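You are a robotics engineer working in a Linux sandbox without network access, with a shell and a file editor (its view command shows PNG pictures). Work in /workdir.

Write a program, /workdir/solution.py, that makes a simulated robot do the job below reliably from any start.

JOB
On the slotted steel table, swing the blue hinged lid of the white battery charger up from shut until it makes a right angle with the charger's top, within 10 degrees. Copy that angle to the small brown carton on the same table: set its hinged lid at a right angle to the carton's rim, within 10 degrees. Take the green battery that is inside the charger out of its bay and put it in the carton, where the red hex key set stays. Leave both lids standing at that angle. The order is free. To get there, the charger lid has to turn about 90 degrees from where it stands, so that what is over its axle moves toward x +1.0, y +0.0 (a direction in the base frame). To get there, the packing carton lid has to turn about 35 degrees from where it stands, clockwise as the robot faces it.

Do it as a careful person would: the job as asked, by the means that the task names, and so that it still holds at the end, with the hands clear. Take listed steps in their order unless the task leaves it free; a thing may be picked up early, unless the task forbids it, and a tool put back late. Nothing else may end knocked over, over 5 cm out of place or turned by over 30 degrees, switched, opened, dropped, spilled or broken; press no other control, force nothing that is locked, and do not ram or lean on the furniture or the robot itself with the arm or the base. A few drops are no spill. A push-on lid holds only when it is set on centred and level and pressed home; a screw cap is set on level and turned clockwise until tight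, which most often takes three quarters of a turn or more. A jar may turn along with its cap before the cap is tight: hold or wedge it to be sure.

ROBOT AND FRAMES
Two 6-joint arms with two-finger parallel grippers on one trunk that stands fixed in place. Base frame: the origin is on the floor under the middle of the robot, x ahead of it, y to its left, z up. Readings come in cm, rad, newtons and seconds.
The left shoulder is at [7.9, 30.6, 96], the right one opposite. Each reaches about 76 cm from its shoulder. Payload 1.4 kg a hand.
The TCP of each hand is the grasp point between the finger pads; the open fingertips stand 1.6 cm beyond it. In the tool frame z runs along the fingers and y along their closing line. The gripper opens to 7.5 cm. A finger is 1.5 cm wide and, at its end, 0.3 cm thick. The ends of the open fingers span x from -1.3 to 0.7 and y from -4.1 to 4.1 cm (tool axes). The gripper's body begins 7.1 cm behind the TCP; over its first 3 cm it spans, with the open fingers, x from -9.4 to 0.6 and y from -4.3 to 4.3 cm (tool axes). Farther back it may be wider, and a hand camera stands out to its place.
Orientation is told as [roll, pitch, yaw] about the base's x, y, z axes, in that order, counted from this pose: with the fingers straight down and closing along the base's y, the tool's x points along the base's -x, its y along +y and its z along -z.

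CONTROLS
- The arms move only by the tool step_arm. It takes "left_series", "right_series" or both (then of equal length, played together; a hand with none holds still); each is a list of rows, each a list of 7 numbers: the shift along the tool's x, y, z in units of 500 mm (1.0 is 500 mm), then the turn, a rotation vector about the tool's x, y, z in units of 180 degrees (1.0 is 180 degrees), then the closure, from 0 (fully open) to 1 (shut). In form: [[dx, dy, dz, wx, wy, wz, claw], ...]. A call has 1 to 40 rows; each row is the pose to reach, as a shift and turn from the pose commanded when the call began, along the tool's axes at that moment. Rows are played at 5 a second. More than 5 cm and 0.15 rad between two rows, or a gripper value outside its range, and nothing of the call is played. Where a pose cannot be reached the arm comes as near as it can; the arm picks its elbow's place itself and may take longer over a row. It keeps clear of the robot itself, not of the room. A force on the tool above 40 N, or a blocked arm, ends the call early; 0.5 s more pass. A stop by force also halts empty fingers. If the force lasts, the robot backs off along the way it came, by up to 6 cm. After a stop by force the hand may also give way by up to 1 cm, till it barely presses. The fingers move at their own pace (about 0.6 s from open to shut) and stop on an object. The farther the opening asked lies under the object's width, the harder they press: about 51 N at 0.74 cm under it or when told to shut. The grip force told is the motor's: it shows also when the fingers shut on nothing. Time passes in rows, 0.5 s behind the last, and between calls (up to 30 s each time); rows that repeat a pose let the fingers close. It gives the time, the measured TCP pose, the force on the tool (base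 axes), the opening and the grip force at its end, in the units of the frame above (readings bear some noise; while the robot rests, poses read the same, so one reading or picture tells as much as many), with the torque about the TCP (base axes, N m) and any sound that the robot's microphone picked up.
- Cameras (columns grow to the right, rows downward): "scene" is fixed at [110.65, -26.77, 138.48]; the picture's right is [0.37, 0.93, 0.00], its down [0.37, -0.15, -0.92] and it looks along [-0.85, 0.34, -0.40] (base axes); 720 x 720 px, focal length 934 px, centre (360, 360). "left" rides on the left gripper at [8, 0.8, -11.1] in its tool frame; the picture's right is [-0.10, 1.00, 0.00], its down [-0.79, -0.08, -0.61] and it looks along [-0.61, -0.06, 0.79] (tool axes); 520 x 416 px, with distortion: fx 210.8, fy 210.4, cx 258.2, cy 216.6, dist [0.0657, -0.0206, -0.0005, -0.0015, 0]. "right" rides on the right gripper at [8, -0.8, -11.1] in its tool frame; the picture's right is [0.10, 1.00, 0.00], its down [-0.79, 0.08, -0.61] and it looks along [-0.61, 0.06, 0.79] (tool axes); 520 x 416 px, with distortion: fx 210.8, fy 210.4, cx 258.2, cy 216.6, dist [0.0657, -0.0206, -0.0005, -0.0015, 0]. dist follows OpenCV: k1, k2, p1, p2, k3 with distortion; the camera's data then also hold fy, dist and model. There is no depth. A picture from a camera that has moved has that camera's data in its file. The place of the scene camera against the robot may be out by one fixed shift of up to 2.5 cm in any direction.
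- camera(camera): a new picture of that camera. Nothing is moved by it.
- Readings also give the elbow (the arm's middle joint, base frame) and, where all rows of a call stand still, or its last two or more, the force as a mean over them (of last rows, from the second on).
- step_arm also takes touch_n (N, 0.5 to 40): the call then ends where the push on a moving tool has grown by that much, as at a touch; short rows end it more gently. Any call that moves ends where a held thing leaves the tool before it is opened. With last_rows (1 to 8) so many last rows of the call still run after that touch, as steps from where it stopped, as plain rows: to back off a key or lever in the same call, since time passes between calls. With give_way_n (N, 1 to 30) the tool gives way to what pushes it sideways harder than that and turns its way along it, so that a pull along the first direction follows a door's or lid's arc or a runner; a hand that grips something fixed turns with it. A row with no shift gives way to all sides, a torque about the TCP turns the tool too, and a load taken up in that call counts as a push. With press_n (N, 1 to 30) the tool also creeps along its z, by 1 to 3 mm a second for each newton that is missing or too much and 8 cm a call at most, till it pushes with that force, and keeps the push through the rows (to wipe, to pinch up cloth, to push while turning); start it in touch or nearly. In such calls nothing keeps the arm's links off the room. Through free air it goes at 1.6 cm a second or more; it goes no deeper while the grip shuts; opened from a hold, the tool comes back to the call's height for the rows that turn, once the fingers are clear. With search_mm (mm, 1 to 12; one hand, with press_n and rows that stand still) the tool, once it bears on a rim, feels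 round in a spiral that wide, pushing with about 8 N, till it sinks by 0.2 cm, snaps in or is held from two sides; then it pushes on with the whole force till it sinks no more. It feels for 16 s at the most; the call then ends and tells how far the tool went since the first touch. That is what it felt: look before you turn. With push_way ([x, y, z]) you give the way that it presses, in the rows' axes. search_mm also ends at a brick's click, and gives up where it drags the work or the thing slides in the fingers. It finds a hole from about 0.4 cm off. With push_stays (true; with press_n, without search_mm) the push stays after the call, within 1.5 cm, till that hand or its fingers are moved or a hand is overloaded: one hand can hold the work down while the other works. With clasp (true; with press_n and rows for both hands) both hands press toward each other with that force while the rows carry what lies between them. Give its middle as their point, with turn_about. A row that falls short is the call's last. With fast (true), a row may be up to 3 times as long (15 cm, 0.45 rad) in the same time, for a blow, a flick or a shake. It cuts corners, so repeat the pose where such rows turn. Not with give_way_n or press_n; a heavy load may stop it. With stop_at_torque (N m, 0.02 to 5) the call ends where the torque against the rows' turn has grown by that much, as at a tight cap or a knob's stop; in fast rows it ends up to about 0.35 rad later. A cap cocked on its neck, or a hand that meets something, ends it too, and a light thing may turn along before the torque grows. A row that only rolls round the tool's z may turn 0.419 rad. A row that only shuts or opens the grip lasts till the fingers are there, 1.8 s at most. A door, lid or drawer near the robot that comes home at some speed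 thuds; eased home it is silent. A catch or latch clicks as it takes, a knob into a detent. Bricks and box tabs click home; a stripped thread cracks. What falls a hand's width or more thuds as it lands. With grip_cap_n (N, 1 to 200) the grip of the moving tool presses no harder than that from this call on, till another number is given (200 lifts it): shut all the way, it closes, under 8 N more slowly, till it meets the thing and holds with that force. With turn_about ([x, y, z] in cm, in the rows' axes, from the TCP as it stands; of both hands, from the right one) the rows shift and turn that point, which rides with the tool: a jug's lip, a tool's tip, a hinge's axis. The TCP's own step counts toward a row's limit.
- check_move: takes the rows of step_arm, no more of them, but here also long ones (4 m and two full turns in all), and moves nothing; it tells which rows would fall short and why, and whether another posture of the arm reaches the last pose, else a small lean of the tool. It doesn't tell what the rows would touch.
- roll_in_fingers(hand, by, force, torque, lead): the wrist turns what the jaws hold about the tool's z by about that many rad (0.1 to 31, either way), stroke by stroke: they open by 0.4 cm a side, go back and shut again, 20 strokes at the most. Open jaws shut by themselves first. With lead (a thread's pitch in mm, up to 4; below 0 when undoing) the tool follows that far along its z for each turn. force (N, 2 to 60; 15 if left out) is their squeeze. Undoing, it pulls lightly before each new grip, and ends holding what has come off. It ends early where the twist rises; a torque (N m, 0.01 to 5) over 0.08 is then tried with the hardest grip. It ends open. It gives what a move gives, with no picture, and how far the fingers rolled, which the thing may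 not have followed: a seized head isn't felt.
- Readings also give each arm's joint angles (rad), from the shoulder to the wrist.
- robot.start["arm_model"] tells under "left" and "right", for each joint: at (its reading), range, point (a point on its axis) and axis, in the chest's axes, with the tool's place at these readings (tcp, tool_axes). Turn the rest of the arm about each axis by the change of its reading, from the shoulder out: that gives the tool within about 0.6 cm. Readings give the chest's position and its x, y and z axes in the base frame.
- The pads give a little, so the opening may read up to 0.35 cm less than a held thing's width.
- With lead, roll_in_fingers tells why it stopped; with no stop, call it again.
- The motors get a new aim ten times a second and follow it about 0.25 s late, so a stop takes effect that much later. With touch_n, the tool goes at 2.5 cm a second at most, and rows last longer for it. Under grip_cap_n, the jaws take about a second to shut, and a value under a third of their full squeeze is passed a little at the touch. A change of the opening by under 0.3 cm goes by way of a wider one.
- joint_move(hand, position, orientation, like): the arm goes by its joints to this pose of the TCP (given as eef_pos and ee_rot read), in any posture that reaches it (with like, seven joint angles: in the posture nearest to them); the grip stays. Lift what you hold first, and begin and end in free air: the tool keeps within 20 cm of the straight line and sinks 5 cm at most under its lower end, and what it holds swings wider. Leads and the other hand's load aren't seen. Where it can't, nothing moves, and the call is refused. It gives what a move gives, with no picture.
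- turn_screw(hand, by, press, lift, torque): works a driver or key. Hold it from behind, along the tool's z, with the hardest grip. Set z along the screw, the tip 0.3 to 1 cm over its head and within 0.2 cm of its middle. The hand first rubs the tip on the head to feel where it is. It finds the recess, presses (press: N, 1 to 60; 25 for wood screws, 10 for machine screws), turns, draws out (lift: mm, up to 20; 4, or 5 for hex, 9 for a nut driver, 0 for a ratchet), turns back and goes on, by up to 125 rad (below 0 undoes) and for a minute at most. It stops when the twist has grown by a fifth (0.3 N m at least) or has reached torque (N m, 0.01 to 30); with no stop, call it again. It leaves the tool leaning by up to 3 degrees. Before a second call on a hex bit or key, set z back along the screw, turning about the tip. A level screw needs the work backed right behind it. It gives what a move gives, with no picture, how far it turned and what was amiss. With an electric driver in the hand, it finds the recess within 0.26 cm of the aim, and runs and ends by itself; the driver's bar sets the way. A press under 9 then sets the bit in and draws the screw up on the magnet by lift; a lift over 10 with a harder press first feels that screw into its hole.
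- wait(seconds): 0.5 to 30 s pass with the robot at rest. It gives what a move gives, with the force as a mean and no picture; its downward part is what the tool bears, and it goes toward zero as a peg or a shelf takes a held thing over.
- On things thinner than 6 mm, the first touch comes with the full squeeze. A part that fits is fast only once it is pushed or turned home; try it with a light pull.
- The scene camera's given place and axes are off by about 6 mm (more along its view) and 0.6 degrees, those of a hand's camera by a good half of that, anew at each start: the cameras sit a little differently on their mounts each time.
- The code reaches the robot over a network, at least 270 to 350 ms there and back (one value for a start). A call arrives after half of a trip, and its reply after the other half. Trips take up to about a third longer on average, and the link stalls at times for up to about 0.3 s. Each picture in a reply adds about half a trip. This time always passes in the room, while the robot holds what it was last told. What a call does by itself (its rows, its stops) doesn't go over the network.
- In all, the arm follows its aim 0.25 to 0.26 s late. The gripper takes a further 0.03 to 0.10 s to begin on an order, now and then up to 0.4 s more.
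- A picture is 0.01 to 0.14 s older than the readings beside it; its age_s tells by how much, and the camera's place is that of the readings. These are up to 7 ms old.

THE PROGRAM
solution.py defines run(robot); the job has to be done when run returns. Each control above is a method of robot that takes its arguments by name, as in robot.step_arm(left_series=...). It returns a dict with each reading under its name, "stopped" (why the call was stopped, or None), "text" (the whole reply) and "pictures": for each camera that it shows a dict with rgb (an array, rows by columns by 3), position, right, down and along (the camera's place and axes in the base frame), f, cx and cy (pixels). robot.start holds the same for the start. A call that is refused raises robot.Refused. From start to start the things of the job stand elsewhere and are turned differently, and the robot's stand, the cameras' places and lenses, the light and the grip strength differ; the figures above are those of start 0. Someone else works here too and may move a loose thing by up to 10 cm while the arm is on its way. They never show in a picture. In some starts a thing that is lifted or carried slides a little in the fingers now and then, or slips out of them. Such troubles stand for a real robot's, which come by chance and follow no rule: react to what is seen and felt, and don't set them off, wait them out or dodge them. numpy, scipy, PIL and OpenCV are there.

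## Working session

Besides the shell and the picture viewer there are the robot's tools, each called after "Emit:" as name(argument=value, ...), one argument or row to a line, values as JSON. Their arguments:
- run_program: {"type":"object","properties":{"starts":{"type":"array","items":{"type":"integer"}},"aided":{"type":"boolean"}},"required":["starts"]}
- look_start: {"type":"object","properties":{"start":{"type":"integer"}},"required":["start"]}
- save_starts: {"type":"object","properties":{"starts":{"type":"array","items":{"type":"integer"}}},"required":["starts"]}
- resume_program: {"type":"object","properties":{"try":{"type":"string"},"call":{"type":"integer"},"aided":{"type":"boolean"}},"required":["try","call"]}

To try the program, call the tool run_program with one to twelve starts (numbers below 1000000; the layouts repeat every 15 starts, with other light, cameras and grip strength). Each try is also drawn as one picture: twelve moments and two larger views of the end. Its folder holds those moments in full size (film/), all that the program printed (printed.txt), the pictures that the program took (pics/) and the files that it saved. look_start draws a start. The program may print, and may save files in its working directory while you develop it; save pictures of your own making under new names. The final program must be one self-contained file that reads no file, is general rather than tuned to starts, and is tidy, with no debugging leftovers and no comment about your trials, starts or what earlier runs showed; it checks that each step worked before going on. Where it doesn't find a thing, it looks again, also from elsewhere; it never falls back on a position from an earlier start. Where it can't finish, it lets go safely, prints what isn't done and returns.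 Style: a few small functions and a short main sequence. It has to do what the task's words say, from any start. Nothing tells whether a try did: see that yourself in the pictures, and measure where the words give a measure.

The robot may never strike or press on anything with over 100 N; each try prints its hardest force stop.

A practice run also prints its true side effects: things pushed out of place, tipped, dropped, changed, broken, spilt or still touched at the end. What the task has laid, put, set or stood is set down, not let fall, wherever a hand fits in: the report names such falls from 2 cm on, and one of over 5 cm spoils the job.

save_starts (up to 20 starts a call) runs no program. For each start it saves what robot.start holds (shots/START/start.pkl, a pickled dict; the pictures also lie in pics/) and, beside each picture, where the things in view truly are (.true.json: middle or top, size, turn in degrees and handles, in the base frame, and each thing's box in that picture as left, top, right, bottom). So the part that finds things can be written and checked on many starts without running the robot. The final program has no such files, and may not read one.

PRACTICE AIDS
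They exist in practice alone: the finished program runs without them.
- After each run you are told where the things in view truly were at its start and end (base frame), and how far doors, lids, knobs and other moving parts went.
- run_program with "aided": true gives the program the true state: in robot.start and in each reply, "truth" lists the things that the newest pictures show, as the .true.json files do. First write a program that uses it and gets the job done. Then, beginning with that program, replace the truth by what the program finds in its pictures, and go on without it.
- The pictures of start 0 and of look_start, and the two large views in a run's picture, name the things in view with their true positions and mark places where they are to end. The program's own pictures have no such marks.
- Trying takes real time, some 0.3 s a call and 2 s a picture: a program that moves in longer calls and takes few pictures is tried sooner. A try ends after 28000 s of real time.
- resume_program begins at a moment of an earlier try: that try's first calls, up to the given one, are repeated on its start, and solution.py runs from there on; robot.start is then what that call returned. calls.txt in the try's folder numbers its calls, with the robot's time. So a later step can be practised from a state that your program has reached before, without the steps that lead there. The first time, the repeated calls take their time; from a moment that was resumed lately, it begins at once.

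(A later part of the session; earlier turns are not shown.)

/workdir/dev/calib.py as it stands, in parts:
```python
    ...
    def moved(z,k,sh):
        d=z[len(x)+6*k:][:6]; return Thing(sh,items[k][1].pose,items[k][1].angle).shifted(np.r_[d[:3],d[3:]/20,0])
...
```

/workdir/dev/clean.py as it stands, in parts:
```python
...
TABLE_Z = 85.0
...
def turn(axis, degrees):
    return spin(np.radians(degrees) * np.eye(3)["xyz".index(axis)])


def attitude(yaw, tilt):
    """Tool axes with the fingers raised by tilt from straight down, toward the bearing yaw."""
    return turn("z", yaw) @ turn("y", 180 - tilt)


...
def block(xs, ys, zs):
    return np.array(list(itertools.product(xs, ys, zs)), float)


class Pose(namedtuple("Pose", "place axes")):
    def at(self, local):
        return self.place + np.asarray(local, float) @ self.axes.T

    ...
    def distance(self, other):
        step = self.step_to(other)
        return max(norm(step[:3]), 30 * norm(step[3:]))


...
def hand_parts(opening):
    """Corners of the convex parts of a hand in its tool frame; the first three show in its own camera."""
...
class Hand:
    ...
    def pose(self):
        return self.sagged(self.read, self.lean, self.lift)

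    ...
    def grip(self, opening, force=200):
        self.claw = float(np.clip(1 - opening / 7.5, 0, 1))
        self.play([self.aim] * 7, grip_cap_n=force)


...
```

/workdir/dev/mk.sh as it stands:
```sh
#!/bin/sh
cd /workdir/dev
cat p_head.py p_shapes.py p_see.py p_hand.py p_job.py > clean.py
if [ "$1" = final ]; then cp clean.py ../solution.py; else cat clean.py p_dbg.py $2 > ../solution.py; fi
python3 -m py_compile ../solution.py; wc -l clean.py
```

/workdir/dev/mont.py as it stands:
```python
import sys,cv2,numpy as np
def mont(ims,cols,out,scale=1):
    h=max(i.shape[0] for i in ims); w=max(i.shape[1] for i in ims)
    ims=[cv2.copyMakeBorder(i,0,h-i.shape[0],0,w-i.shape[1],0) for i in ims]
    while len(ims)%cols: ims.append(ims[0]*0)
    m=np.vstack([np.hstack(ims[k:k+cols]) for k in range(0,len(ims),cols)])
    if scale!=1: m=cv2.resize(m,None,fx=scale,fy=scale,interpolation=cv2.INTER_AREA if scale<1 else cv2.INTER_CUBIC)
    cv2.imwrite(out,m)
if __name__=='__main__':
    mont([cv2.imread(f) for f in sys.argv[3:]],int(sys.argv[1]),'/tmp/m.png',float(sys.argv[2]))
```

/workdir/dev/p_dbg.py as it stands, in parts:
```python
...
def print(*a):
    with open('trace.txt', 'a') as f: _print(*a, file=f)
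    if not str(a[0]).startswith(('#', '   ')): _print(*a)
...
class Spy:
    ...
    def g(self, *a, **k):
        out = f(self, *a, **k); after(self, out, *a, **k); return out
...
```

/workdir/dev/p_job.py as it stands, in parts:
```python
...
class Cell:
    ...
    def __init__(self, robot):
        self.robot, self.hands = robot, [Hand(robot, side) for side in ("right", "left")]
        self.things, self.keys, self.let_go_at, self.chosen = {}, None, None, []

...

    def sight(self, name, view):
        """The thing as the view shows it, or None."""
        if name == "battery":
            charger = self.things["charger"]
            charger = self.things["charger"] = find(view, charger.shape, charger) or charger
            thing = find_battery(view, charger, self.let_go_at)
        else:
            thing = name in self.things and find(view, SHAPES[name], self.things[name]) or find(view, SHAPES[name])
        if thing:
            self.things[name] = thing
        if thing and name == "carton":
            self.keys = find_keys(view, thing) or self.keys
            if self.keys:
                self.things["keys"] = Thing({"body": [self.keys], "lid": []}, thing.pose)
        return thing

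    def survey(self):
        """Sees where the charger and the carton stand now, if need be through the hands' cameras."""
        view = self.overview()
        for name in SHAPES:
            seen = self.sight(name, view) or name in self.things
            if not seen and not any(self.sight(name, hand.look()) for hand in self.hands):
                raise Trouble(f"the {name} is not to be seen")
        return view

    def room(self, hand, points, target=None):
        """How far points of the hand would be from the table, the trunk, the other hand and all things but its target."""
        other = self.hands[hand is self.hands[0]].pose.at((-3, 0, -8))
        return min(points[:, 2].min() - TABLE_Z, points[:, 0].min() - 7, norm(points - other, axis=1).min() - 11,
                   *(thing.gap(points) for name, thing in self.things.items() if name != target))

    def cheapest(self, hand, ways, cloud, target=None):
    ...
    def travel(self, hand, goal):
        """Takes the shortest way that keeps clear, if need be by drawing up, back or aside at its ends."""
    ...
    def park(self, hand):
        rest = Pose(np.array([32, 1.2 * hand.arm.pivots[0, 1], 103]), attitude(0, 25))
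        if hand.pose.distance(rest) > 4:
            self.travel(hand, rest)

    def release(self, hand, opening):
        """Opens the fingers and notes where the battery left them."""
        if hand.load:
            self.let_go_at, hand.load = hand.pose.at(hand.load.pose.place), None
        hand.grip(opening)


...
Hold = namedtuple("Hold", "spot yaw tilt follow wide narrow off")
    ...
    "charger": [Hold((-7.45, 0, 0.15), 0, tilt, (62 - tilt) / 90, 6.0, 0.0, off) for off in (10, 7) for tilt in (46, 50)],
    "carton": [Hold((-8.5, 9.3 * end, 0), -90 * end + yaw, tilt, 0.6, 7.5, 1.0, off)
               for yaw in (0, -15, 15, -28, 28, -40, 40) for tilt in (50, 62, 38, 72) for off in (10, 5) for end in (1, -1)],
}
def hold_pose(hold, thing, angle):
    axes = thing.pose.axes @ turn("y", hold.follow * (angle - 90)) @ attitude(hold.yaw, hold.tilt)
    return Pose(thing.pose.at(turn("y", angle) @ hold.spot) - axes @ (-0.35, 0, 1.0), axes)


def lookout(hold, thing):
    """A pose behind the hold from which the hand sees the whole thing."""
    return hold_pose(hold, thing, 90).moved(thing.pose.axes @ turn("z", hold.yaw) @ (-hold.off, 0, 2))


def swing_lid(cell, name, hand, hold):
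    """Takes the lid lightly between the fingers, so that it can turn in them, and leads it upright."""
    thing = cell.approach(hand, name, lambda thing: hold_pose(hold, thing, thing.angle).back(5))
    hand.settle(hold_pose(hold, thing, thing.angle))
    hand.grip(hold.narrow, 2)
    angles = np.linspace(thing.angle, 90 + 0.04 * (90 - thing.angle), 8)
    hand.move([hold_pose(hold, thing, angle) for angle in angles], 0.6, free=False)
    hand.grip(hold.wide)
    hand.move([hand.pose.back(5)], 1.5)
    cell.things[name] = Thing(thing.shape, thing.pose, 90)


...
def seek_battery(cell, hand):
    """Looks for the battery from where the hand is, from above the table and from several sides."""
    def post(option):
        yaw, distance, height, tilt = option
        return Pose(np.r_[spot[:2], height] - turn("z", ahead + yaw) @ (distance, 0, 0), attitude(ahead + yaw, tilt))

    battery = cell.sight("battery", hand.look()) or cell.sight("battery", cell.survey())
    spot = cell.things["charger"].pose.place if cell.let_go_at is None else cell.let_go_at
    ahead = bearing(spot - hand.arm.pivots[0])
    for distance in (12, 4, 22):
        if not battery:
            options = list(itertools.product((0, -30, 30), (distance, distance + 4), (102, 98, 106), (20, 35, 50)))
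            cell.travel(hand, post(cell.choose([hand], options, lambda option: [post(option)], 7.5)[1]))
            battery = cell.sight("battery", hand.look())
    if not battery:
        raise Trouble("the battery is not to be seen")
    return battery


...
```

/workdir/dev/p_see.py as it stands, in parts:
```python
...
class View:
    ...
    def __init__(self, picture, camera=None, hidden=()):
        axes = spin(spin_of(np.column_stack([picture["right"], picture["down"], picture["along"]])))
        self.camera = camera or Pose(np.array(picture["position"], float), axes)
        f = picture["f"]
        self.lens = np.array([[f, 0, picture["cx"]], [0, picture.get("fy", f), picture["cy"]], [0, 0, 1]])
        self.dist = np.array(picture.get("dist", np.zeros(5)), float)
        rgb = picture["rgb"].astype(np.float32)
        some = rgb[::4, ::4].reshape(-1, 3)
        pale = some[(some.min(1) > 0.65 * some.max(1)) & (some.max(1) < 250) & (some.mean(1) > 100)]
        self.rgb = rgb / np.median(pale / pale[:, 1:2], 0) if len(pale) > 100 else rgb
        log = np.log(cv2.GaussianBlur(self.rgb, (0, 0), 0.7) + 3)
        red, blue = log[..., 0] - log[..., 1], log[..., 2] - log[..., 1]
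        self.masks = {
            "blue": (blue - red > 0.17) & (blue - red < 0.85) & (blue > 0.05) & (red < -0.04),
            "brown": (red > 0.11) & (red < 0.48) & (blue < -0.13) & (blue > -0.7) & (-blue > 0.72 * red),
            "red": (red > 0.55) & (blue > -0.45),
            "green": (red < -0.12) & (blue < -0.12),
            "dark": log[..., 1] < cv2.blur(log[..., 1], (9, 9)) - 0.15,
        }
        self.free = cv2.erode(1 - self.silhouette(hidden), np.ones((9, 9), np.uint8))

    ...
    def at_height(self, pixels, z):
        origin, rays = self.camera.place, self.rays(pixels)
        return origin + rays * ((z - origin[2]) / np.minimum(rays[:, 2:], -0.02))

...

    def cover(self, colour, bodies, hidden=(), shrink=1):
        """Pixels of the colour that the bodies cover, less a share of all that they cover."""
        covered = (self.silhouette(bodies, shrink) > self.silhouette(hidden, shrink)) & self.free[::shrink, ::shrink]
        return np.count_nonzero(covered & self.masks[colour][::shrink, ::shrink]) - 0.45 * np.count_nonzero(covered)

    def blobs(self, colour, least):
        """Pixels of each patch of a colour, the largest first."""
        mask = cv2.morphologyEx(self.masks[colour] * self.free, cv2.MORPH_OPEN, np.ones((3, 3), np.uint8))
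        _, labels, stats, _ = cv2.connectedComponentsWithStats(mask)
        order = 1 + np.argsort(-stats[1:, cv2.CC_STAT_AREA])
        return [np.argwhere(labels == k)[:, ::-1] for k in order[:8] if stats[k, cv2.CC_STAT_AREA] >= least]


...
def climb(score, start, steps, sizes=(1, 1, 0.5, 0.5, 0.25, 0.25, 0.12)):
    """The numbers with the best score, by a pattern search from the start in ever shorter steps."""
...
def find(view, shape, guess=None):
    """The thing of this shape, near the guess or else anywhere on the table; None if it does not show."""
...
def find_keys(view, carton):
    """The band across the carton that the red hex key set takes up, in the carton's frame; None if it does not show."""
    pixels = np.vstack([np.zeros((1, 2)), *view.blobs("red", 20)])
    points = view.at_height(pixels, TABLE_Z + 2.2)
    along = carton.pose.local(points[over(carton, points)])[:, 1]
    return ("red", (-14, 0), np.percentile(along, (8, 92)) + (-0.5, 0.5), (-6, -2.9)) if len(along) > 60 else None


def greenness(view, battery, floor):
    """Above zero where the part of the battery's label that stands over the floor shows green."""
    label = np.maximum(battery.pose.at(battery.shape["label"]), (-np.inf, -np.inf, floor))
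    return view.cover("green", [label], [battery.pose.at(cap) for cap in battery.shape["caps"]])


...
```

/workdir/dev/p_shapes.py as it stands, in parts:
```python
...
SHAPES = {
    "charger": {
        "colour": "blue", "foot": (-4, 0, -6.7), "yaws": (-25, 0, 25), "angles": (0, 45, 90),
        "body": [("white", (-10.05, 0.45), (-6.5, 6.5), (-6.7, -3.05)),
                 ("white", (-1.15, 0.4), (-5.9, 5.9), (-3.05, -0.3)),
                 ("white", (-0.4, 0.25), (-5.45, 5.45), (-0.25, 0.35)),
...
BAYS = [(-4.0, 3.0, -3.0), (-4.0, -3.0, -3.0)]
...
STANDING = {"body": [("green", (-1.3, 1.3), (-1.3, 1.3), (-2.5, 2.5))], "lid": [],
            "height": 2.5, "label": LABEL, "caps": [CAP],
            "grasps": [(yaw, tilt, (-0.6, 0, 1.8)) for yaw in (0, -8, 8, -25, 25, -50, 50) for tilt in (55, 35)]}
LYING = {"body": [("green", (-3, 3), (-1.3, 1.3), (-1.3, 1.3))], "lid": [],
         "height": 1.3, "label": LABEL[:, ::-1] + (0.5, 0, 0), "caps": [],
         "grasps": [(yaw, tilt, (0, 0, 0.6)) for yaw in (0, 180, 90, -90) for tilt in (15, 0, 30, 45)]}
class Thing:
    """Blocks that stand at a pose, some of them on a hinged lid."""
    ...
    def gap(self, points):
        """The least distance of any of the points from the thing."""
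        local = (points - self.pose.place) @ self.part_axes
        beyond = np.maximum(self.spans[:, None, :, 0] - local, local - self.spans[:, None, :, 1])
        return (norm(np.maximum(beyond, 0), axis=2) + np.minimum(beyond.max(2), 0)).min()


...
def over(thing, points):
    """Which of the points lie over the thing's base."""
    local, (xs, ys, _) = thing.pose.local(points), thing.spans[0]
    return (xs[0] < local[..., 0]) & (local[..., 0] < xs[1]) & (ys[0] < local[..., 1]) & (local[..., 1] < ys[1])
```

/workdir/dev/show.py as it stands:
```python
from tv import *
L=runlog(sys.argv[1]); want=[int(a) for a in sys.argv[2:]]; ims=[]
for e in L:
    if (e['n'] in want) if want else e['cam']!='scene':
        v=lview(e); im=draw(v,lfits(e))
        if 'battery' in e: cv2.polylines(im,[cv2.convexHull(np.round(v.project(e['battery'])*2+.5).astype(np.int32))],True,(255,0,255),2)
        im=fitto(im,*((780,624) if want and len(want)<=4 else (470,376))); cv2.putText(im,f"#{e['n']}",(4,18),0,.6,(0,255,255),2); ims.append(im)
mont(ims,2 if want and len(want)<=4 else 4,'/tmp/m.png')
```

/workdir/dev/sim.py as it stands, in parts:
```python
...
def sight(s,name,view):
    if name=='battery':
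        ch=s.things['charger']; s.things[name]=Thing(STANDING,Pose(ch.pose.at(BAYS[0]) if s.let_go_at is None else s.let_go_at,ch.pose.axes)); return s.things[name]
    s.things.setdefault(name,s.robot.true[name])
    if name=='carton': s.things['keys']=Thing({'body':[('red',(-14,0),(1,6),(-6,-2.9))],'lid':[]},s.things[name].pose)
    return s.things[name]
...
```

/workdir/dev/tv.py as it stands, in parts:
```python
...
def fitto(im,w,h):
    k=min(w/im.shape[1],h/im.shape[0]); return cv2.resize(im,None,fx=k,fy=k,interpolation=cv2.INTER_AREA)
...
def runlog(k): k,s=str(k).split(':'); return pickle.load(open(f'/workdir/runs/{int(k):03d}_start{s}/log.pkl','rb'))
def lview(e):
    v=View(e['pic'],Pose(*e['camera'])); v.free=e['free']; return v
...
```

```bash
cd /workdir/dev; cat > t8.py <<'EOF'
from tv import *
def dense(c,n=14):
    sh=block(*[np.linspace(0,1,n)]*3)[:,None]; return np.where(Thing.CORNERS,sh,1-sh).prod(2)@c
def finger(op):
    f=np.vstack([block((1.6,),(0.6,-0.7),(0,0.3)),block((-5.5,),(1.0,-5.5),(0,2.3))])[:,[1,2,0]]+[0,op/2,0]
    return np.vstack([dense(f),dense(f*[1,-1,1])])
S=SHAPES['carton']
for r,y in ((8.5,9.3),(7.5,9.3),(6.5,9.3)):
  for tilt in (50,62,70,78):
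    row=''
    for yaw in (-28,-15,0,15,28,40):
        hold=Hold((-r,y,0),-90+yaw,tilt,0.6,7.5,1.0,10); g=[];b=[]
        for a in (125,90):
            th=Thing(S,Pose(np.zeros(3),np.eye(3)),a); p=hold_pose(hold,th,a)
            flap=Thing({'body':[],'lid':S['lid'][1:2]},th.pose,a)
            g.append(min(flap.gap(p.at(finger(op))) for op in (7.5,5,3,2,1)))
            b.append(min(th.gap(p.at(dense(c,9))) for op in (7.5,1) for c in hand_parts(op)[2:]))
        row+=f' | {yaw:3d}: {min(g):4.1f} {min(b):4.1f}'
    print(r,y,tilt,row)
EOF
python3 t8.py; python3 show.py 10:0 42 47; cp /tmp/m.png /tmp/a.png; python3 show.py 10:2 36 39; python3 -c "
import cv2,numpy as np
cv2.imwrite('/tmp/m.png',np.vstack([cv2.imread('/tmp/a.png'),cv2.imread('/tmp/m.png')]))"
```

```text
8.5 9.3 50  | -28: -0.1  1.6 | -15: -0.1  1.6 |   0: -0.1  1.6 |  15: -0.1  1.6 |  28: -0.1  1.6 |  40: -0.1  1.6
8.5 9.3 62  | -28:  0.3  1.5 | -15:  0.4  1.5 |   0:  0.7  1.6 |  15:  0.3  1.6 |  28:  0.2  1.7 |  40:  0.2  1.8
8.5 9.3 70  | -28:  1.0  1.7 | -15:  1.1  1.9 |   0:  1.3  2.1 |  15:  1.0  2.2 |  28:  0.7  2.2 |  40:  0.6  2.0
8.5 9.3 78  | -28:  1.6  2.3 | -15:  1.7  2.5 |   0:  1.9  2.8 |  15:  1.7  2.8 |  28:  1.4  2.7 |  40:  1.3  2.5
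7.5 9.3 50  | -28: -0.1  0.6 | -15: -0.0  0.6 |   0:  0.1  0.6 |  15: -0.0  0.6 |  28: -0.0  0.6 |  40: -0.0  0.6
7.5 9.3 62  | -28:  0.7  0.6 | -15:  0.8  0.8 |   0:  1.1  1.0 |  15:  0.8  1.1 |  28:  0.5  1.1 |  40:  0.3  0.9
7.5 9.3 70  | -28:  1.5  1.3 | -15:  1.6  1.5 |   0:  1.9  1.8 |  15:  1.6  1.8 |  28:  1.3  1.8 |  40:  1.2  1.6
7.5 9.3 78  | -28:  2.2  2.0 | -15:  2.4  2.2 |   0:  2.6  2.6 |  15:  2.4  2.6 |  28:  2.1  2.5 |  40:  2.0  2.3
6.5 9.3 50  | -28: -0.1 -0.1 | -15: -0.1 -0.1 |   0:  0.2 -0.1 |  15:  0.0  0.1 |  28:  0.0 -0.1 |  40:  0.0  0.0
6.5 9.3 62  | -28:  1.0  0.2 | -15:  1.3  0.3 |   0:  1.6  0.6 |  15:  1.2  0.7 |  28:  1.0  0.7 |  40:  0.8  0.5
6.5 9.3 70  | -28:  1.9  0.9 | -15:  2.1  1.1 |   0:  2.4  1.4 |  15:  2.2  1.5 |  28:  1.9  1.5 |  40:  1.8  1.3
6.5 9.3 78  | -28:  2.8  1.7 | -15:  3.0  2.0 |   0:  3.2  2.4 |  15:  3.1  2.4 |  28:  2.8  2.3 |  40:  2.7  2.1
```

View /tmp/m.png

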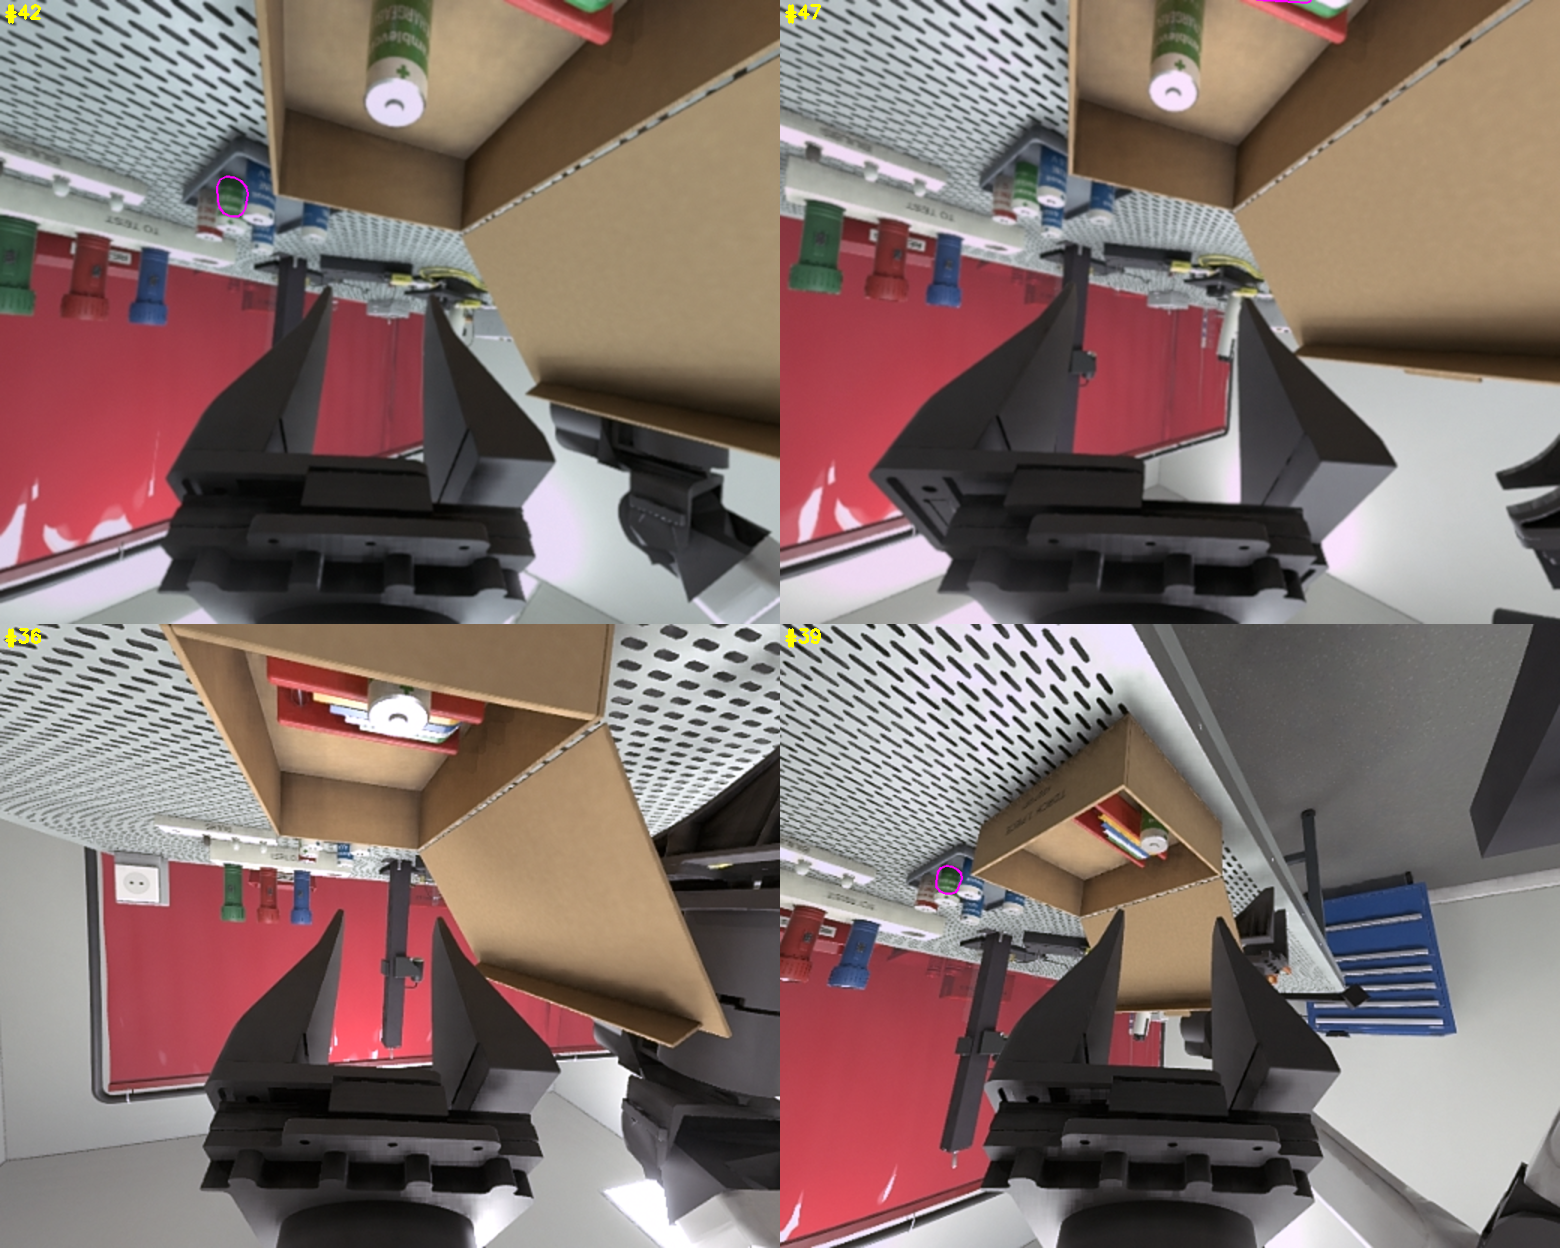

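```bash
cd /workdir/dev; cat > t9.py <<'EOF'
from tv import *
ims=[]
for run,ns in (('10:0',(42,47)),('10:2',(39,)),('10:3',None),('10:6',None)):
    for e in runlog(run):
        if (e['n'] in ns) if ns else ('battery' in e and e['n']>34):
            v=lview(e); log=np.log(cv2.GaussianBlur(v.rgb,(0,0),0.7)+3); red,blue=log[...,0]-log[...,1],log[...,2]-log[...,1]
            im=np.clip(v.rgb,0,255).astype(np.uint8)[:,:,::-1].copy()
            new=(red<0)&(blue<-.12)&(red+.25*blue<-.15)
            im[new]=(255,0,255); im[v.masks['green']]=(0,255,255); ims.append(fitto(im,520,416)); print(run,e['n'])
mont(ims[:6],3,'/tmp/m.png')
EOF
python3 t9.py
```

```text
10:0 42
10:0 47
10:2 39
10:3 36
10:6 41
```

View /tmp/m.png

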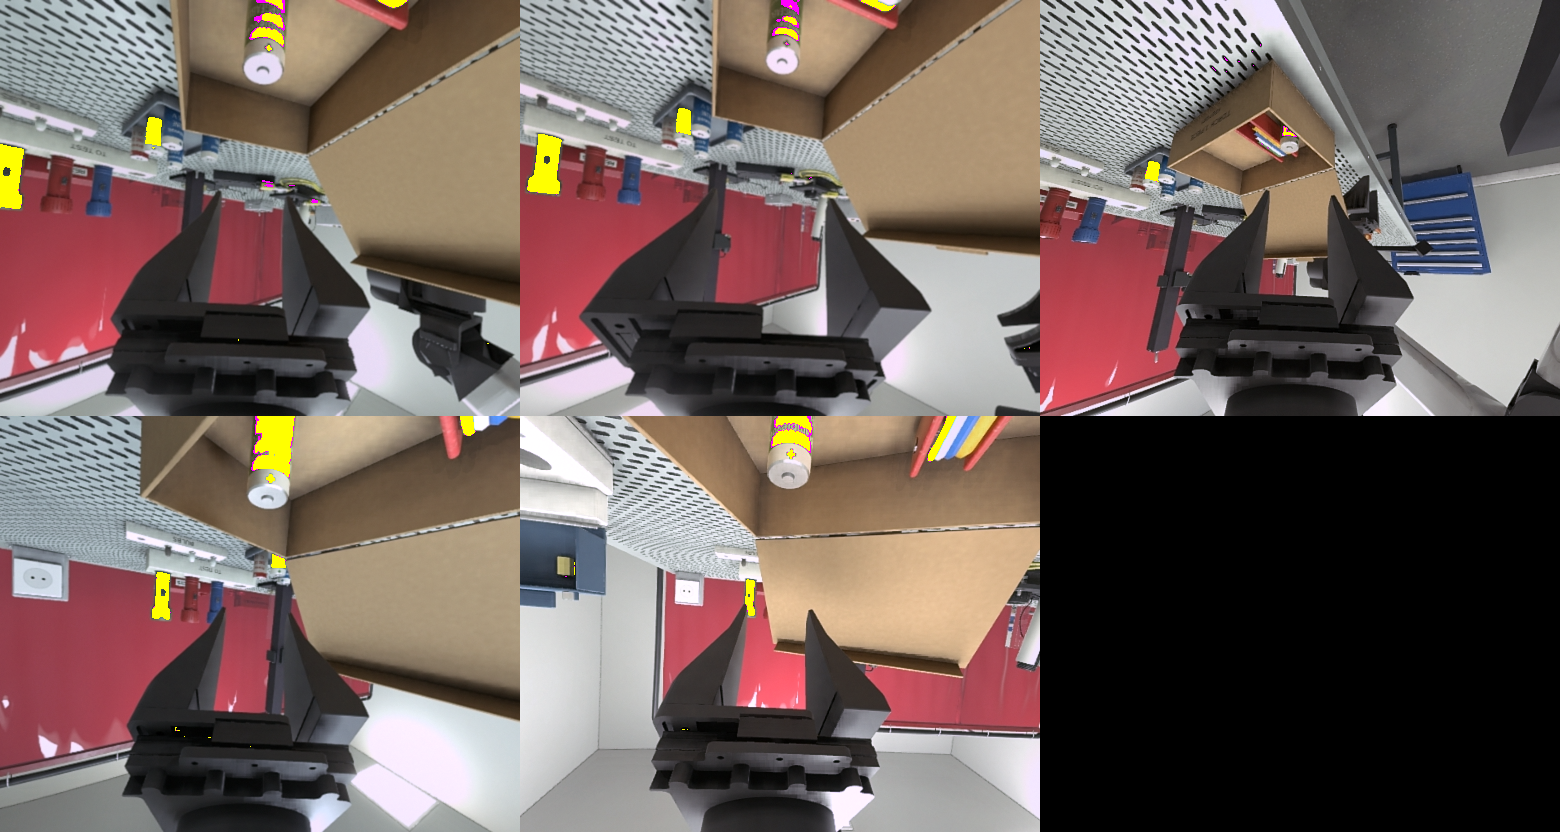

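```bash
cd /workdir/dev; python3 - <<'EOF'
s=open('p_see.py').read()
s=s.replace('''        red, blue = log[..., 0] - log[..., 1], log[..., 2] - log[..., 1]
''','''        red, blue = log[..., 0] - log[..., 1], log[..., 2] - log[..., 1]
        green = (red + 0.25 * blue < -0.11) & (red < 0.03) & (blue < -0.12) & (log[..., 1] > 3.5)
''')
s=s.replace('''"green": (red < -0.12) & (blue < -0.12),''','''"green": cv2.morphologyEx(green.view(np.uint8), cv2.MORPH_CLOSE, np.ones((5, 5), np.uint8)) > 0,''')
s=s.replace('''    def cover(self, colour, bodies, hidden=(), shrink=1):''','''    def cover(self, colour, bodies, hidden=(), share=0.45, shrink=1):''').replace("- 0.45 * np.count_nonzero(covered)","- share * np.count_nonzero(covered)")
a=s.index('def greenness')
s=s[:a]+'''def greenness(view, battery, floor, share=0.45):
    """Above zero where that share of the battery's label, as far as it stands over the floor, shows green."""
    label = np.maximum(battery.pose.at(battery.shape["label"]), (-np.inf, -np.inf, floor))
    return view.cover("green", [label], [battery.pose.at(cap) for cap in battery.shape["caps"]], share)


def green_spots(view, floor):
    spots = (view.at_height(blob.mean(0), floor + 1.8)[0] for blob in view.blobs("green", 25))
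    return list(filter(in_workspace, spots))


def battery_in_bay(view, charger):
    batteries = [Thing(STANDING, Pose(charger.pose.at(bay), charger.pose.axes)) for bay in BAYS]
    return next((battery for battery in batteries if greenness(view, battery, battery.pose.place[2]) > 3), None)


def loose_battery(view, spot, floor):
    """The battery, standing or lying on this floor, that best fits the green near the spot; None if none fits."""
    def resting(shape, numbers):
        return Thing(shape, Pose(np.r_[numbers[:2], floor + shape["height"]], turn("z", numbers[2])))

    def cover(battery):
        return greenness(view, battery, floor)

    fits = [resting(shape, climb(lambda numbers: cover(resting(shape, numbers)), (*spot[:2], yaw), (0.4, 0.4, step)))
            for shape, yaw, step in ((STANDING, 0, 0), (LYING, 0, 20), (LYING, 60, 20), (LYING, 120, 20))]
    best = max(fits, key=cover)
    return best if cover(best) > 8 else None
'''
open('p_see.py','w').write(s)

s=open('p_job.py').read()
s=s.replace("self.things, self.keys, self.let_go_at, self.chosen = {}, None, None, []","self.things, self.keys, self.let_go, self.other_greens, self.chosen = {}, None, None, [], []")
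a=s.index('    def sight(self'); b=s.index('    def survey')
s=s[:a]+'''    def sight(self, name, view):
        """The thing as the view shows it, or None."""
        if name == "battery":
            thing = self.find_battery(view)
        else:
            thing = name in self.things and find(view, SHAPES[name], self.things[name]) or find(view, SHAPES[name])
        if thing:
            self.things[name] = thing
        if thing and name == "carton":
            self.keys = find_keys(view, thing) or self.keys
            if self.keys:
                self.things["keys"] = Thing({"body": [self.keys], "lid": []}, thing.pose)
        if not self.let_go and all(name in self.things for name in SHAPES) and not any(hand.load for hand in self.hands):
            self.other_greens += [spot for spot in green_spots(view, TABLE_Z)
                                  if min(self.things[name].gap([spot]) for name in SHAPES) > 3]
        return thing

    def find_battery(self, view):
        """The battery in a bay, in the carton where it was let go, or as the nearest green that was not there before."""
        charger = self.things["charger"] = find(view, SHAPES["charger"], self.things["charger"]) or self.things["charger"]
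        battery = battery_in_bay(view, charger)
        if battery or not self.let_go:
            return battery
        if over(self.things["carton"], self.let_go.pose.place) and greenness(view, self.let_go, TABLE_Z, 0.15) > 5:
            return self.let_go
        top = charger.pose.at(BAYS[0])[2]
        found = [loose_battery(view, spot, floor) for floor in (TABLE_Z + 0.1, top) for spot in green_spots(view, floor)
                 if over(charger, spot) == (floor == top) and all(norm(spot - other) > 5 for other in self.other_greens)]
        return min(filter(None, found), key=lambda thing: norm(thing.pose.place - self.let_go.pose.place), default=None)

'''+s[b:]
s=s.replace('''            self.let_go_at, hand.load = hand.pose.at(hand.load.pose.place), None
''','''            pose = Pose(hand.pose.at(hand.load.pose.place), hand.pose.axes @ hand.load.pose.axes)
            self.let_go, hand.load = Thing(hand.load.shape, pose), None
''')
s=s.replace('''    spot = cell.things["charger"].pose.place if cell.let_go_at is None else cell.let_go_at
''','''    spot = (cell.let_go or cell.things["charger"]).pose.place
''')
s=s.replace("for distance in (12, 4, 22):","for distance in (2, 10, 20):")
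s=s.replace("(0, -30, 30), (distance, distance + 4)","(0, -35, 35), (distance, distance + 4)")
s=s.replace('''        if hand.pose.distance(rest) > 4:
            self.travel(hand, rest)
''','''        if hand.pose.distance(rest) > 4:
            self.travel(hand, rest)
            hand.grip(7.5)
''')
s=s.replace('''Hold((-8.5, 9.3 * end, 0)''','''Hold((-7.5, 9.3 * end, 0)''').replace("for tilt in (50, 62, 38, 72) for off","for tilt in (73, 68, 79) for off")
s=s.replace('''    return hold_pose(hold, thing, 90).moved(thing.pose.axes @ turn("z", hold.yaw) @ (-hold.off, 0, 2))''','''    place = hold_pose(hold, thing, 90).place + thing.pose.axes @ turn("z", hold.yaw) @ (-hold.off, 0, 2.5)
    return Pose(place, thing.pose.axes @ attitude(hold.yaw, 47))''')
s=s.replace('''    angles = np.linspace(thing.angle, 90 + 0.04 * (90 - thing.angle), 8)
''','''    beyond = 0.04 * (90 - thing.angle) + 1.5 * np.sign(90 - thing.angle)
    angles = np.linspace(thing.angle, 90 + beyond, 8)
''')
open('p_job.py','w').write(s)
s=open('sim.py').read()
s=s.replace("Pose(ch.pose.at(BAYS[0]) if s.let_go_at is None else s.let_go_at,ch.pose.axes)","Pose(ch.pose.at(BAYS[0]) if s.let_go is None else s.let_go.pose.place,ch.pose.axes)")
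open('sim.py','w').write(s)
EOF
./mk.sh dev; (python3 sim.py 0 0 0 1 2 3 4 5 6 7 > /tmp/a.txt &  python3 sim.py 0 0 8 9 10 11 12 13 14 > /tmp/b.txt; wait); cat /tmp/a.txt /tmp/b.txt | sed 's/<r (0, 55, (-0.6, 0, 1.8))/<pick/;s/<r (0, 0, 46, 10).*<pick 0.3>//' | cut -c1-250
```

```text
895 clean.py
0  <r (0, 0, 46, 10) 2.2> r1.9 r4.1 r3.2 <pick 0.4> r2.6 <r (0, 30, (-9, -4, -5.8)) 1.6> r1.9 r6.9 l2.0 <r (9.3, -90, 73, 10) 2.3> r3.9 r2.8 r3.8 r3.9 minx 10 21s
1  <r (0, 0, 46, 10) 2.2> r3.1 r4.1 r3.2 <pick 0.4> r2.6 <r (0, 0, (-7, -4, -5.8)) 2.1> r3.0 r5.6 l1.9 <l (9.3, -75, 68, 5) 3.7> l3.9 l3.0 l3.4 l2.3 minx 10 9s
2  <r (0, 0, 46, 10) 2.2> r1.7 r4.1 r3.2 <pick 0.4> r2.6 <r (0, 0, (-9, -4, -5.8)) 1.5> r3.1 r6.5 l2.4 <l (9.3, -75, 68, 10) 5.8> l4.6 l3.4 l3.5 l5.1 minx 13 24s
3  <r (0, 0, 46, 10) 2.2> r1.9 r4.1 r3.2 <pick 0.4> r2.6 <r (0, 15, (-7, -4, -5.8)) 2.4> r2.1 r5.8 l1.8 <l (9.3, -90, 73, 10) 4.2> l7.7 l3.7 l3.8 l8.2 minx 16 8s
4  <r (0, 0, 46, 10) 2.2> r1.8 r4.1 r3.2 <pick 0.4> r2.6 <r (0, 15, (-7, -4, -5.8)) 2.5> r2.6 r6.4 l1.8 <l (9.3, -90, 73, 10) 4.2> l7.7 l3.7 l3.8 l8.2 minx 16 9s
5  <r (0, 0, 46, 10) 2.2> r1.8 r4.1 r3.2 <pick 0.4> r2.6 <r (0, 0, (-7, -4, -5.8)) 2.5> r3.1 r6.9 l1.9 <l (9.3, -75, 73, 10) 5.6> l9.0 l3.6 l3.7 l8.1 minx 16 8s
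6  <r (0, 0, 46, 10) 2.2> r1.8 r4.1 r3.2 <pick 0.4> r2.6 <r (0, 0, (-7, -4, -5.8)) 2.5> r3.1 r6.6 l1.9 <l (9.3, -62, 73, 10) 6.0> l9.0 l3.6 l3.6 l8.1 minx 16 8s
7  <r (0, 0, 46, 10) 2.2> r1.9 r4.1 r3.2 <pick 0.4> r2.6 <r (0, 0, (-7, -4, -5.8)) 2.5> r2.9 r6.7 l2.0 <l (9.3, -75, 73, 10) 5.6> l9.0 l3.6 l3.7 l8.1 minx 16 8s
8  <r (0, 0, 46, 10) 2.2> r1.8 r4.1 r3.2 <pick 0.4> r2.6 <r (0, 15, (-9, -4, -5.8)) 1.6> r2.0 r7.5 l2.6 <l (9.3, -90, 68, 10) 5.4> l7.7 l3.5 l3.7 l7.8 minx 16 20s
9  <r (0, 0, 46, 10) 2.2> r1.9 r4.1 r3.2 <pick 0.4> r2.6 <r (0, 30, (-7, -4, -5.8)) 2.5> r2.6 r6.1 l1.9 <l (9.3, -90, 73, 10) 4.2> l7.7 l3.7 l3.8 l7.9 minx 16 9s
10  <r (0, 0, 46, 10) 2.2> r1.6 r4.1 r3.2 <pick 0.4> r2.6 <r (0, 0, (-7, -4, -5.8)) 2.5> r2.4 r6.4 l3.8 <l (9.3, -90, 73, 10) 4.2> l7.7 l3.7 l3.8 l8.2 minx 16 8s
11  <r (0, 0, 46, 10) 2.2> r1.9 r4.1 r3.2 <pick 0.4> r2.6 <r (0, 0, (-7, -4, -5.8)) 2.5> r3.0 r6.5 l2.0 <l (9.3, -62, 68, 10) 7.3> l9.0 l3.5 l3.5 l8.1 minx 16 9s
12  <r (0, 0, 46, 10) 2.2> r3.1 r4.1 r3.2 <pick 0.4> r2.6 <r (0, 0, (-7, -4, -5.8)) 2.5> r2.0 r6.5 l-0.1 <l (9.3, -90, 68, 10) 5.2> l5.2 l3.5 l3.7 l5.2 minx 12 11s
13  <r (0, 0, 46, 10) 2.2> r1.8 r4.1 r3.2 <pick 0.4> r2.6 <r (0, 0, (-7, -4, -5.8)) 2.5> r2.7 r6.1 l1.9 <l (9.3, -90, 68, 10) 5.4> l6.0 l3.5 l3.7 l6.0 minx 13 9s
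14  <r (0, 0, 46, 10) 2.2> r1.7 r4.1 r3.2 <pick 0.4> r2.6 <r (0, 0, (-7, -4, -5.8)) 2.5> r3.1 r6.4 l2.4 <l (9.3, -90, 73, 10) 4.2> l7.7 l3.7 l3.8 l8.2 minx 16 9s
```

Emit:
run_program(
  starts=[105,111,116,107],
  aided=true,
)

```text
start 105: the program ran to its end; ended at 237 s after 88 calls; force stops 0; side effects: none; picture: runs/011_start105/film.png
truly, at the start (base frame, cm): charger lid middle [56.0, -17.0, 91.2], turned to 0.1 degrees (shut 0.0, open 105.0); packing carton lid middle [43.0, 23.1, 97.6], turned to 125.0 degrees (shut 0.0, open 125.0); packing carton middle [48.6, 13.2, 88.0], turned 30.0 degrees; battery charger middle [55.2, -17.0, 88.2], turned -90.0 degrees; battery charger cord middle [67.9, -20.9, 86.5]; hex key set middle [45.6, 11.5, 86.7], turned -60.0 degrees; alkaline battery middle [69.3, 20.8, 87.9], turned -140.0 degrees; alkaline battery middle [69.3, 15.1, 87.9], turned -115.0 degrees; battery tray middle [74.5, 18.0, 85.8], turned -88.0 degrees; rechargeable battery middle [74.5, 14.9, 87.9], turned -65.0 degrees
truly, at the end (base frame, cm): charger lid middle [59.6, -17.0, 95.8], turned to 93.5 degrees (shut 0.0, open 105.0); packing carton lid middle [42.7, 19.5, 98.9], turned to 92.2 degrees (shut 0.0, open 125.0); rechargeable battery middle [39.4, 10.0, 87.8], turned -64.0 degrees; packing carton middle [45.8, 13.0, 88.0], turned 26.0 degrees; hex key set middle [42.8, 11.2, 86.7], turned -64.0 degrees; battery charger middle [55.2, -16.9, 88.2], turned -91.0 degrees; battery charger cord middle [67.8, -21.0, 86.5]; alkaline battery middle [69.3, 20.8, 87.9], turned -140.0 degrees
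truly, parts that move: charger lid turns from 0 (shut) to 105 (open) degrees: 0.1 at the start, 0 to 93.5 on the way, 93.5 at the end; packing carton lid turns from 0 (shut) to 125 (open) degrees: 125 at the start, 92.2 to 125 on the way, 92.2 at the end; second sprung charger contact slides from 0 (shut) to 2 (open) mm: -0 at the start, -0 to -0 on the way, -0 at the end; first sprung charger contact slides from 0 (shut) to 2 (open) mm: -0 at the start, -0 to -0 on the way, -0 at the end
stow_battery: the right hand stopped short (out of reach)
stand_lid: the right hand stopped short (stopped in row 6 (right hand): the held thing left the tool; the commanded pose is now the measured one)
stand_lid: the right hand stopped short (stopped in row 4 (right hand): the held thing left the tool; the commanded pose is now the measured one)
Done: standing the charger's lid upright
Done: standing the carton's lid upright
Done: putting the battery in the carton
Done: clearing the hands

start 111: the program ran to its end; ended at 237 s after 94 calls; force stops 0; side effects: none; picture: runs/011_start111/film.png
truly, at the start (base frame, cm): charger lid middle [56.0, -22.0, 91.2], turned to 0.1 degrees (shut 0.0, open 105.0); packing carton lid middle [58.7, 9.9, 97.6], turned to 125.0 degrees (shut 0.0, open 125.0); packing carton middle [48.3, 5.3, 88.0], turned -66.0 degrees; battery charger middle [55.2, -22.0, 88.2], turned -90.0 degrees; hex key set middle [46.9, 8.5, 86.7], turned -156.0 degrees; alkaline battery middle [69.3, 15.8, 87.9], turned -140.0 degrees; alkaline battery middle [69.3, 10.1, 87.9], turned -115.0 degrees; battery tray middle [74.5, 13.0, 85.8], turned -88.0 degrees; rechargeable battery middle [74.5, 9.9, 87.9], turned -65.0 degrees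; alkaline battery middle [79.7, 15.4, 87.9], turned -40.0 degrees; zinc carbon battery middle [79.7, 9.7, 87.9], turned -15.0 degrees
truly, at the end (base frame, cm): charger lid middle [59.7, -22.0, 95.8], turned to 92.3 degrees (shut 0.0, open 105.0); packing carton lid middle [56.7, 8.0, 98.9], turned to 88.4 degrees (shut 0.0, open 125.0); rechargeable battery middle [51.8, 0.9, 87.8], turned -53.0 degrees; packing carton middle [51.2, 4.3, 88.0], turned -56.0 degrees; second sprung charger contact middle [59.9, -25.0, 95.8], slid to -0.0 (shut 0.0, open 0.2); battery charger middle [55.3, -21.9, 88.2], turned -90.0 degrees; hex key set middle [48.4, 7.6, 86.7], turned -151.0 degrees; battery charger cord middle [67.9, -25.9, 86.5]
truly, parts that move: charger lid turns from 0 (shut) to 105 (open) degrees: 0.1 at the start, -0 to 98.3 on the way, 92.3 at the end; packing carton lid turns from 0 (shut) to 125 (open) degrees: 125 at the start, 88.4 to 125 on the way, 88.4 at the end; first sprung charger contact slides from 0 (shut) to 2 (open) mm: -0 at the start, -0 to -0 on the way, -0 at the end; second sprung charger contact slides from 0 (shut) to 2 (open) mm: -0 at the start, -0 to -0 on the way, -0 at the end
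stand_lid: the charger's lid does not stay upright
stand_lid: the left hand stopped short (stopped in row 14 (left hand): the held thing left the tool; the commanded pose is now the measured one)
Done: standing the charger's lid upright
Done: standing the carton's lid upright
Done: putting the battery in the carton
Done: clearing the hands

start 116: the program ran to its end; ended at 214 s after 80 calls; force stops 0; side effects: none; picture: runs/011_start116/film.png
truly, at the start (base frame, cm): charger lid middle [56.0, -22.0, 91.2], turned to 0.1 degrees (shut 0.0, open 105.0); packing carton lid middle [60.8, 4.9, 97.6], turned to 125.0 degrees (shut 0.0, open 125.0); packing carton middle [49.5, 3.4, 88.0], turned -82.0 degrees; battery charger middle [55.2, -22.0, 88.2], turned -90.0 degrees; hex key set middle [49.0, 6.9, 86.7], turned -172.0 degrees; alkaline battery middle [69.3, 15.8, 87.9], turned -140.0 degrees; alkaline battery middle [69.3, 10.1, 87.9], turned -115.0 degrees; battery tray middle [74.5, 13.0, 85.8], turned -88.0 degrees; rechargeable battery middle [74.5, 9.9, 87.9], turned -65.0 degrees; zinc carbon battery middle [79.7, 9.7, 87.9], turned -15.0 degrees
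truly, at the end (base frame, cm): charger lid middle [59.4, -22.0, 95.8], turned to 90.7 degrees (shut 0.0, open 105.0); packing carton lid middle [58.8, 3.9, 98.9], turned to 86.5 degrees (shut 0.0, open 125.0); rechargeable battery middle [52.9, -1.9, 87.8], turned -50.0 degrees; packing carton middle [52.8, 1.6, 88.0], turned -69.0 degrees; second sprung charger contact middle [59.6, -25.0, 95.8], slid to -0.0 (shut 0.0, open 0.2); battery charger middle [55.2, -22.0, 88.2], turned -91.0 degrees; battery charger cord middle [67.8, -26.0, 86.5]; hex key set middle [50.9, 5.2, 86.7], turned -162.0 degrees
truly, parts that move: charger lid turns from 0 (shut) to 105 (open) degrees: 0.1 at the start, 0.1 to 90.7 on the way, 90.7 at the end; packing carton lid turns from 0 (shut) to 125 (open) degrees: 125 at the start, 86.5 to 125 on the way, 86.5 at the end; second sprung charger contact slides from 0 (shut) to 2 (open) mm: -0 at the start, -0 to -0 on the way, -0 at the end; first sprung charger contact slides from 0 (shut) to 2 (open) mm: -0 at the start, -0 to -0 on the way, -0 at the end; limit switch roller lever turns from 0 (shut) to 9 (open) degrees: -0 at the start, -0 to -0 on the way, -0 at the end
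stand_lid: the left hand stopped short (stopped in row 7 (left hand): the held thing left the tool; the commanded pose is now the measured one)
stand_lid: the left hand stopped short (stopped in row 9 (left hand): the held thing left the tool; the commanded pose is now the measured one)
Done: standing the charger's lid upright
Done: standing the carton's lid upright
Done: putting the battery in the carton
Done: clearing the hands

start 107: the program ran to its end; ended at 268 s after 105 calls; force stops 0; side effects: none; picture: runs/011_start107/film.png
truly, at the start (base frame, cm): charger lid middle [56.0, -17.0, 91.2], turned to 0.1 degrees (shut 0.0, open 105.0); packing carton lid middle [49.6, 29.1, 97.6], turned to 125.0 degrees (shut 0.0, open 125.0); packing carton middle [50.5, 17.7, 88.0], turned 4.0 degrees; battery charger middle [55.2, -17.0, 88.2], turned -90.0 degrees; hex key set middle [47.0, 17.4, 86.7], turned -86.0 degrees; alkaline battery middle [69.3, 20.8, 87.9], turned -140.0 degrees; alkaline battery middle [69.3, 15.1, 87.9], turned -115.0 degrees; battery tray middle [74.5, 18.0, 85.8], turned -88.0 degrees; limit switch roller lever middle [79.3, 56.6, 87.6], turned to -0.0 degrees (shut 0.0, open 9.0); rechargeable battery middle [74.5, 14.9, 87.9], turned -65.0 degrees
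truly, at the end (base frame, cm): charger lid middle [59.1, -17.0, 95.7], turned to 86.5 degrees (shut 0.0, open 105.0); packing carton lid middle [50.0, 24.9, 98.9], turned to 88.9 degrees (shut 0.0, open 125.0); rechargeable battery middle [42.8, 18.1, 87.8], turned -87.0 degrees; packing carton middle [50.4, 18.1, 88.0], turned 3.0 degrees; hex key set middle [46.9, 17.9, 86.7], turned -87.0 degrees; second sprung charger contact middle [59.4, -20.0, 95.7], slid to -0.0 (shut 0.0, open 0.2); battery charger middle [55.2, -16.9, 88.2], turned -90.0 degrees; first sprung charger contact middle [59.4, -14.0, 95.7], slid to -0.0 (shut 0.0, open 0.2); battery charger cord middle [67.8, -20.9, 86.5]; alkaline battery middle [69.3, 20.8, 87.9], turned -140.0 degrees; alkaline battery middle [69.3, 15.1, 87.9], turned -115.0 degrees
truly, parts that move: charger lid turns from 0 (shut) to 105 (open) degrees: 0.1 at the start, 0 to 90 on the way, 86.5 at the end; packing carton lid turns from 0 (shut) to 125 (open) degrees: 125 at the start, 88.9 to 125 on the way, 88.9 at the end; limit switch roller lever turns from 0 (shut) to 9 (open) degrees: -0 at the start, -0 to -0 on the way, -0 at the end; first sprung charger contact slides from 0 (shut) to 2 (open) mm: -0 at the start, -0 to -0 on the way, -0 at the end; second sprung charger contact slides from 0 (shut) to 2 (open) mm: -0 at the start, -0 to -0 on the way, -0 at the end
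stand_lid: the charger is not to be seen
stand_lid: the charger's lid does not stay upright
stand_lid: the left hand stopped short (stopped in row 5 (left hand): the held thing left the tool; the commanded pose is now the measured one)
Done: standing the charger's lid upright
Done: standing the carton's lid upright
Done: putting the battery in the carton
Done: clearing the hands
```

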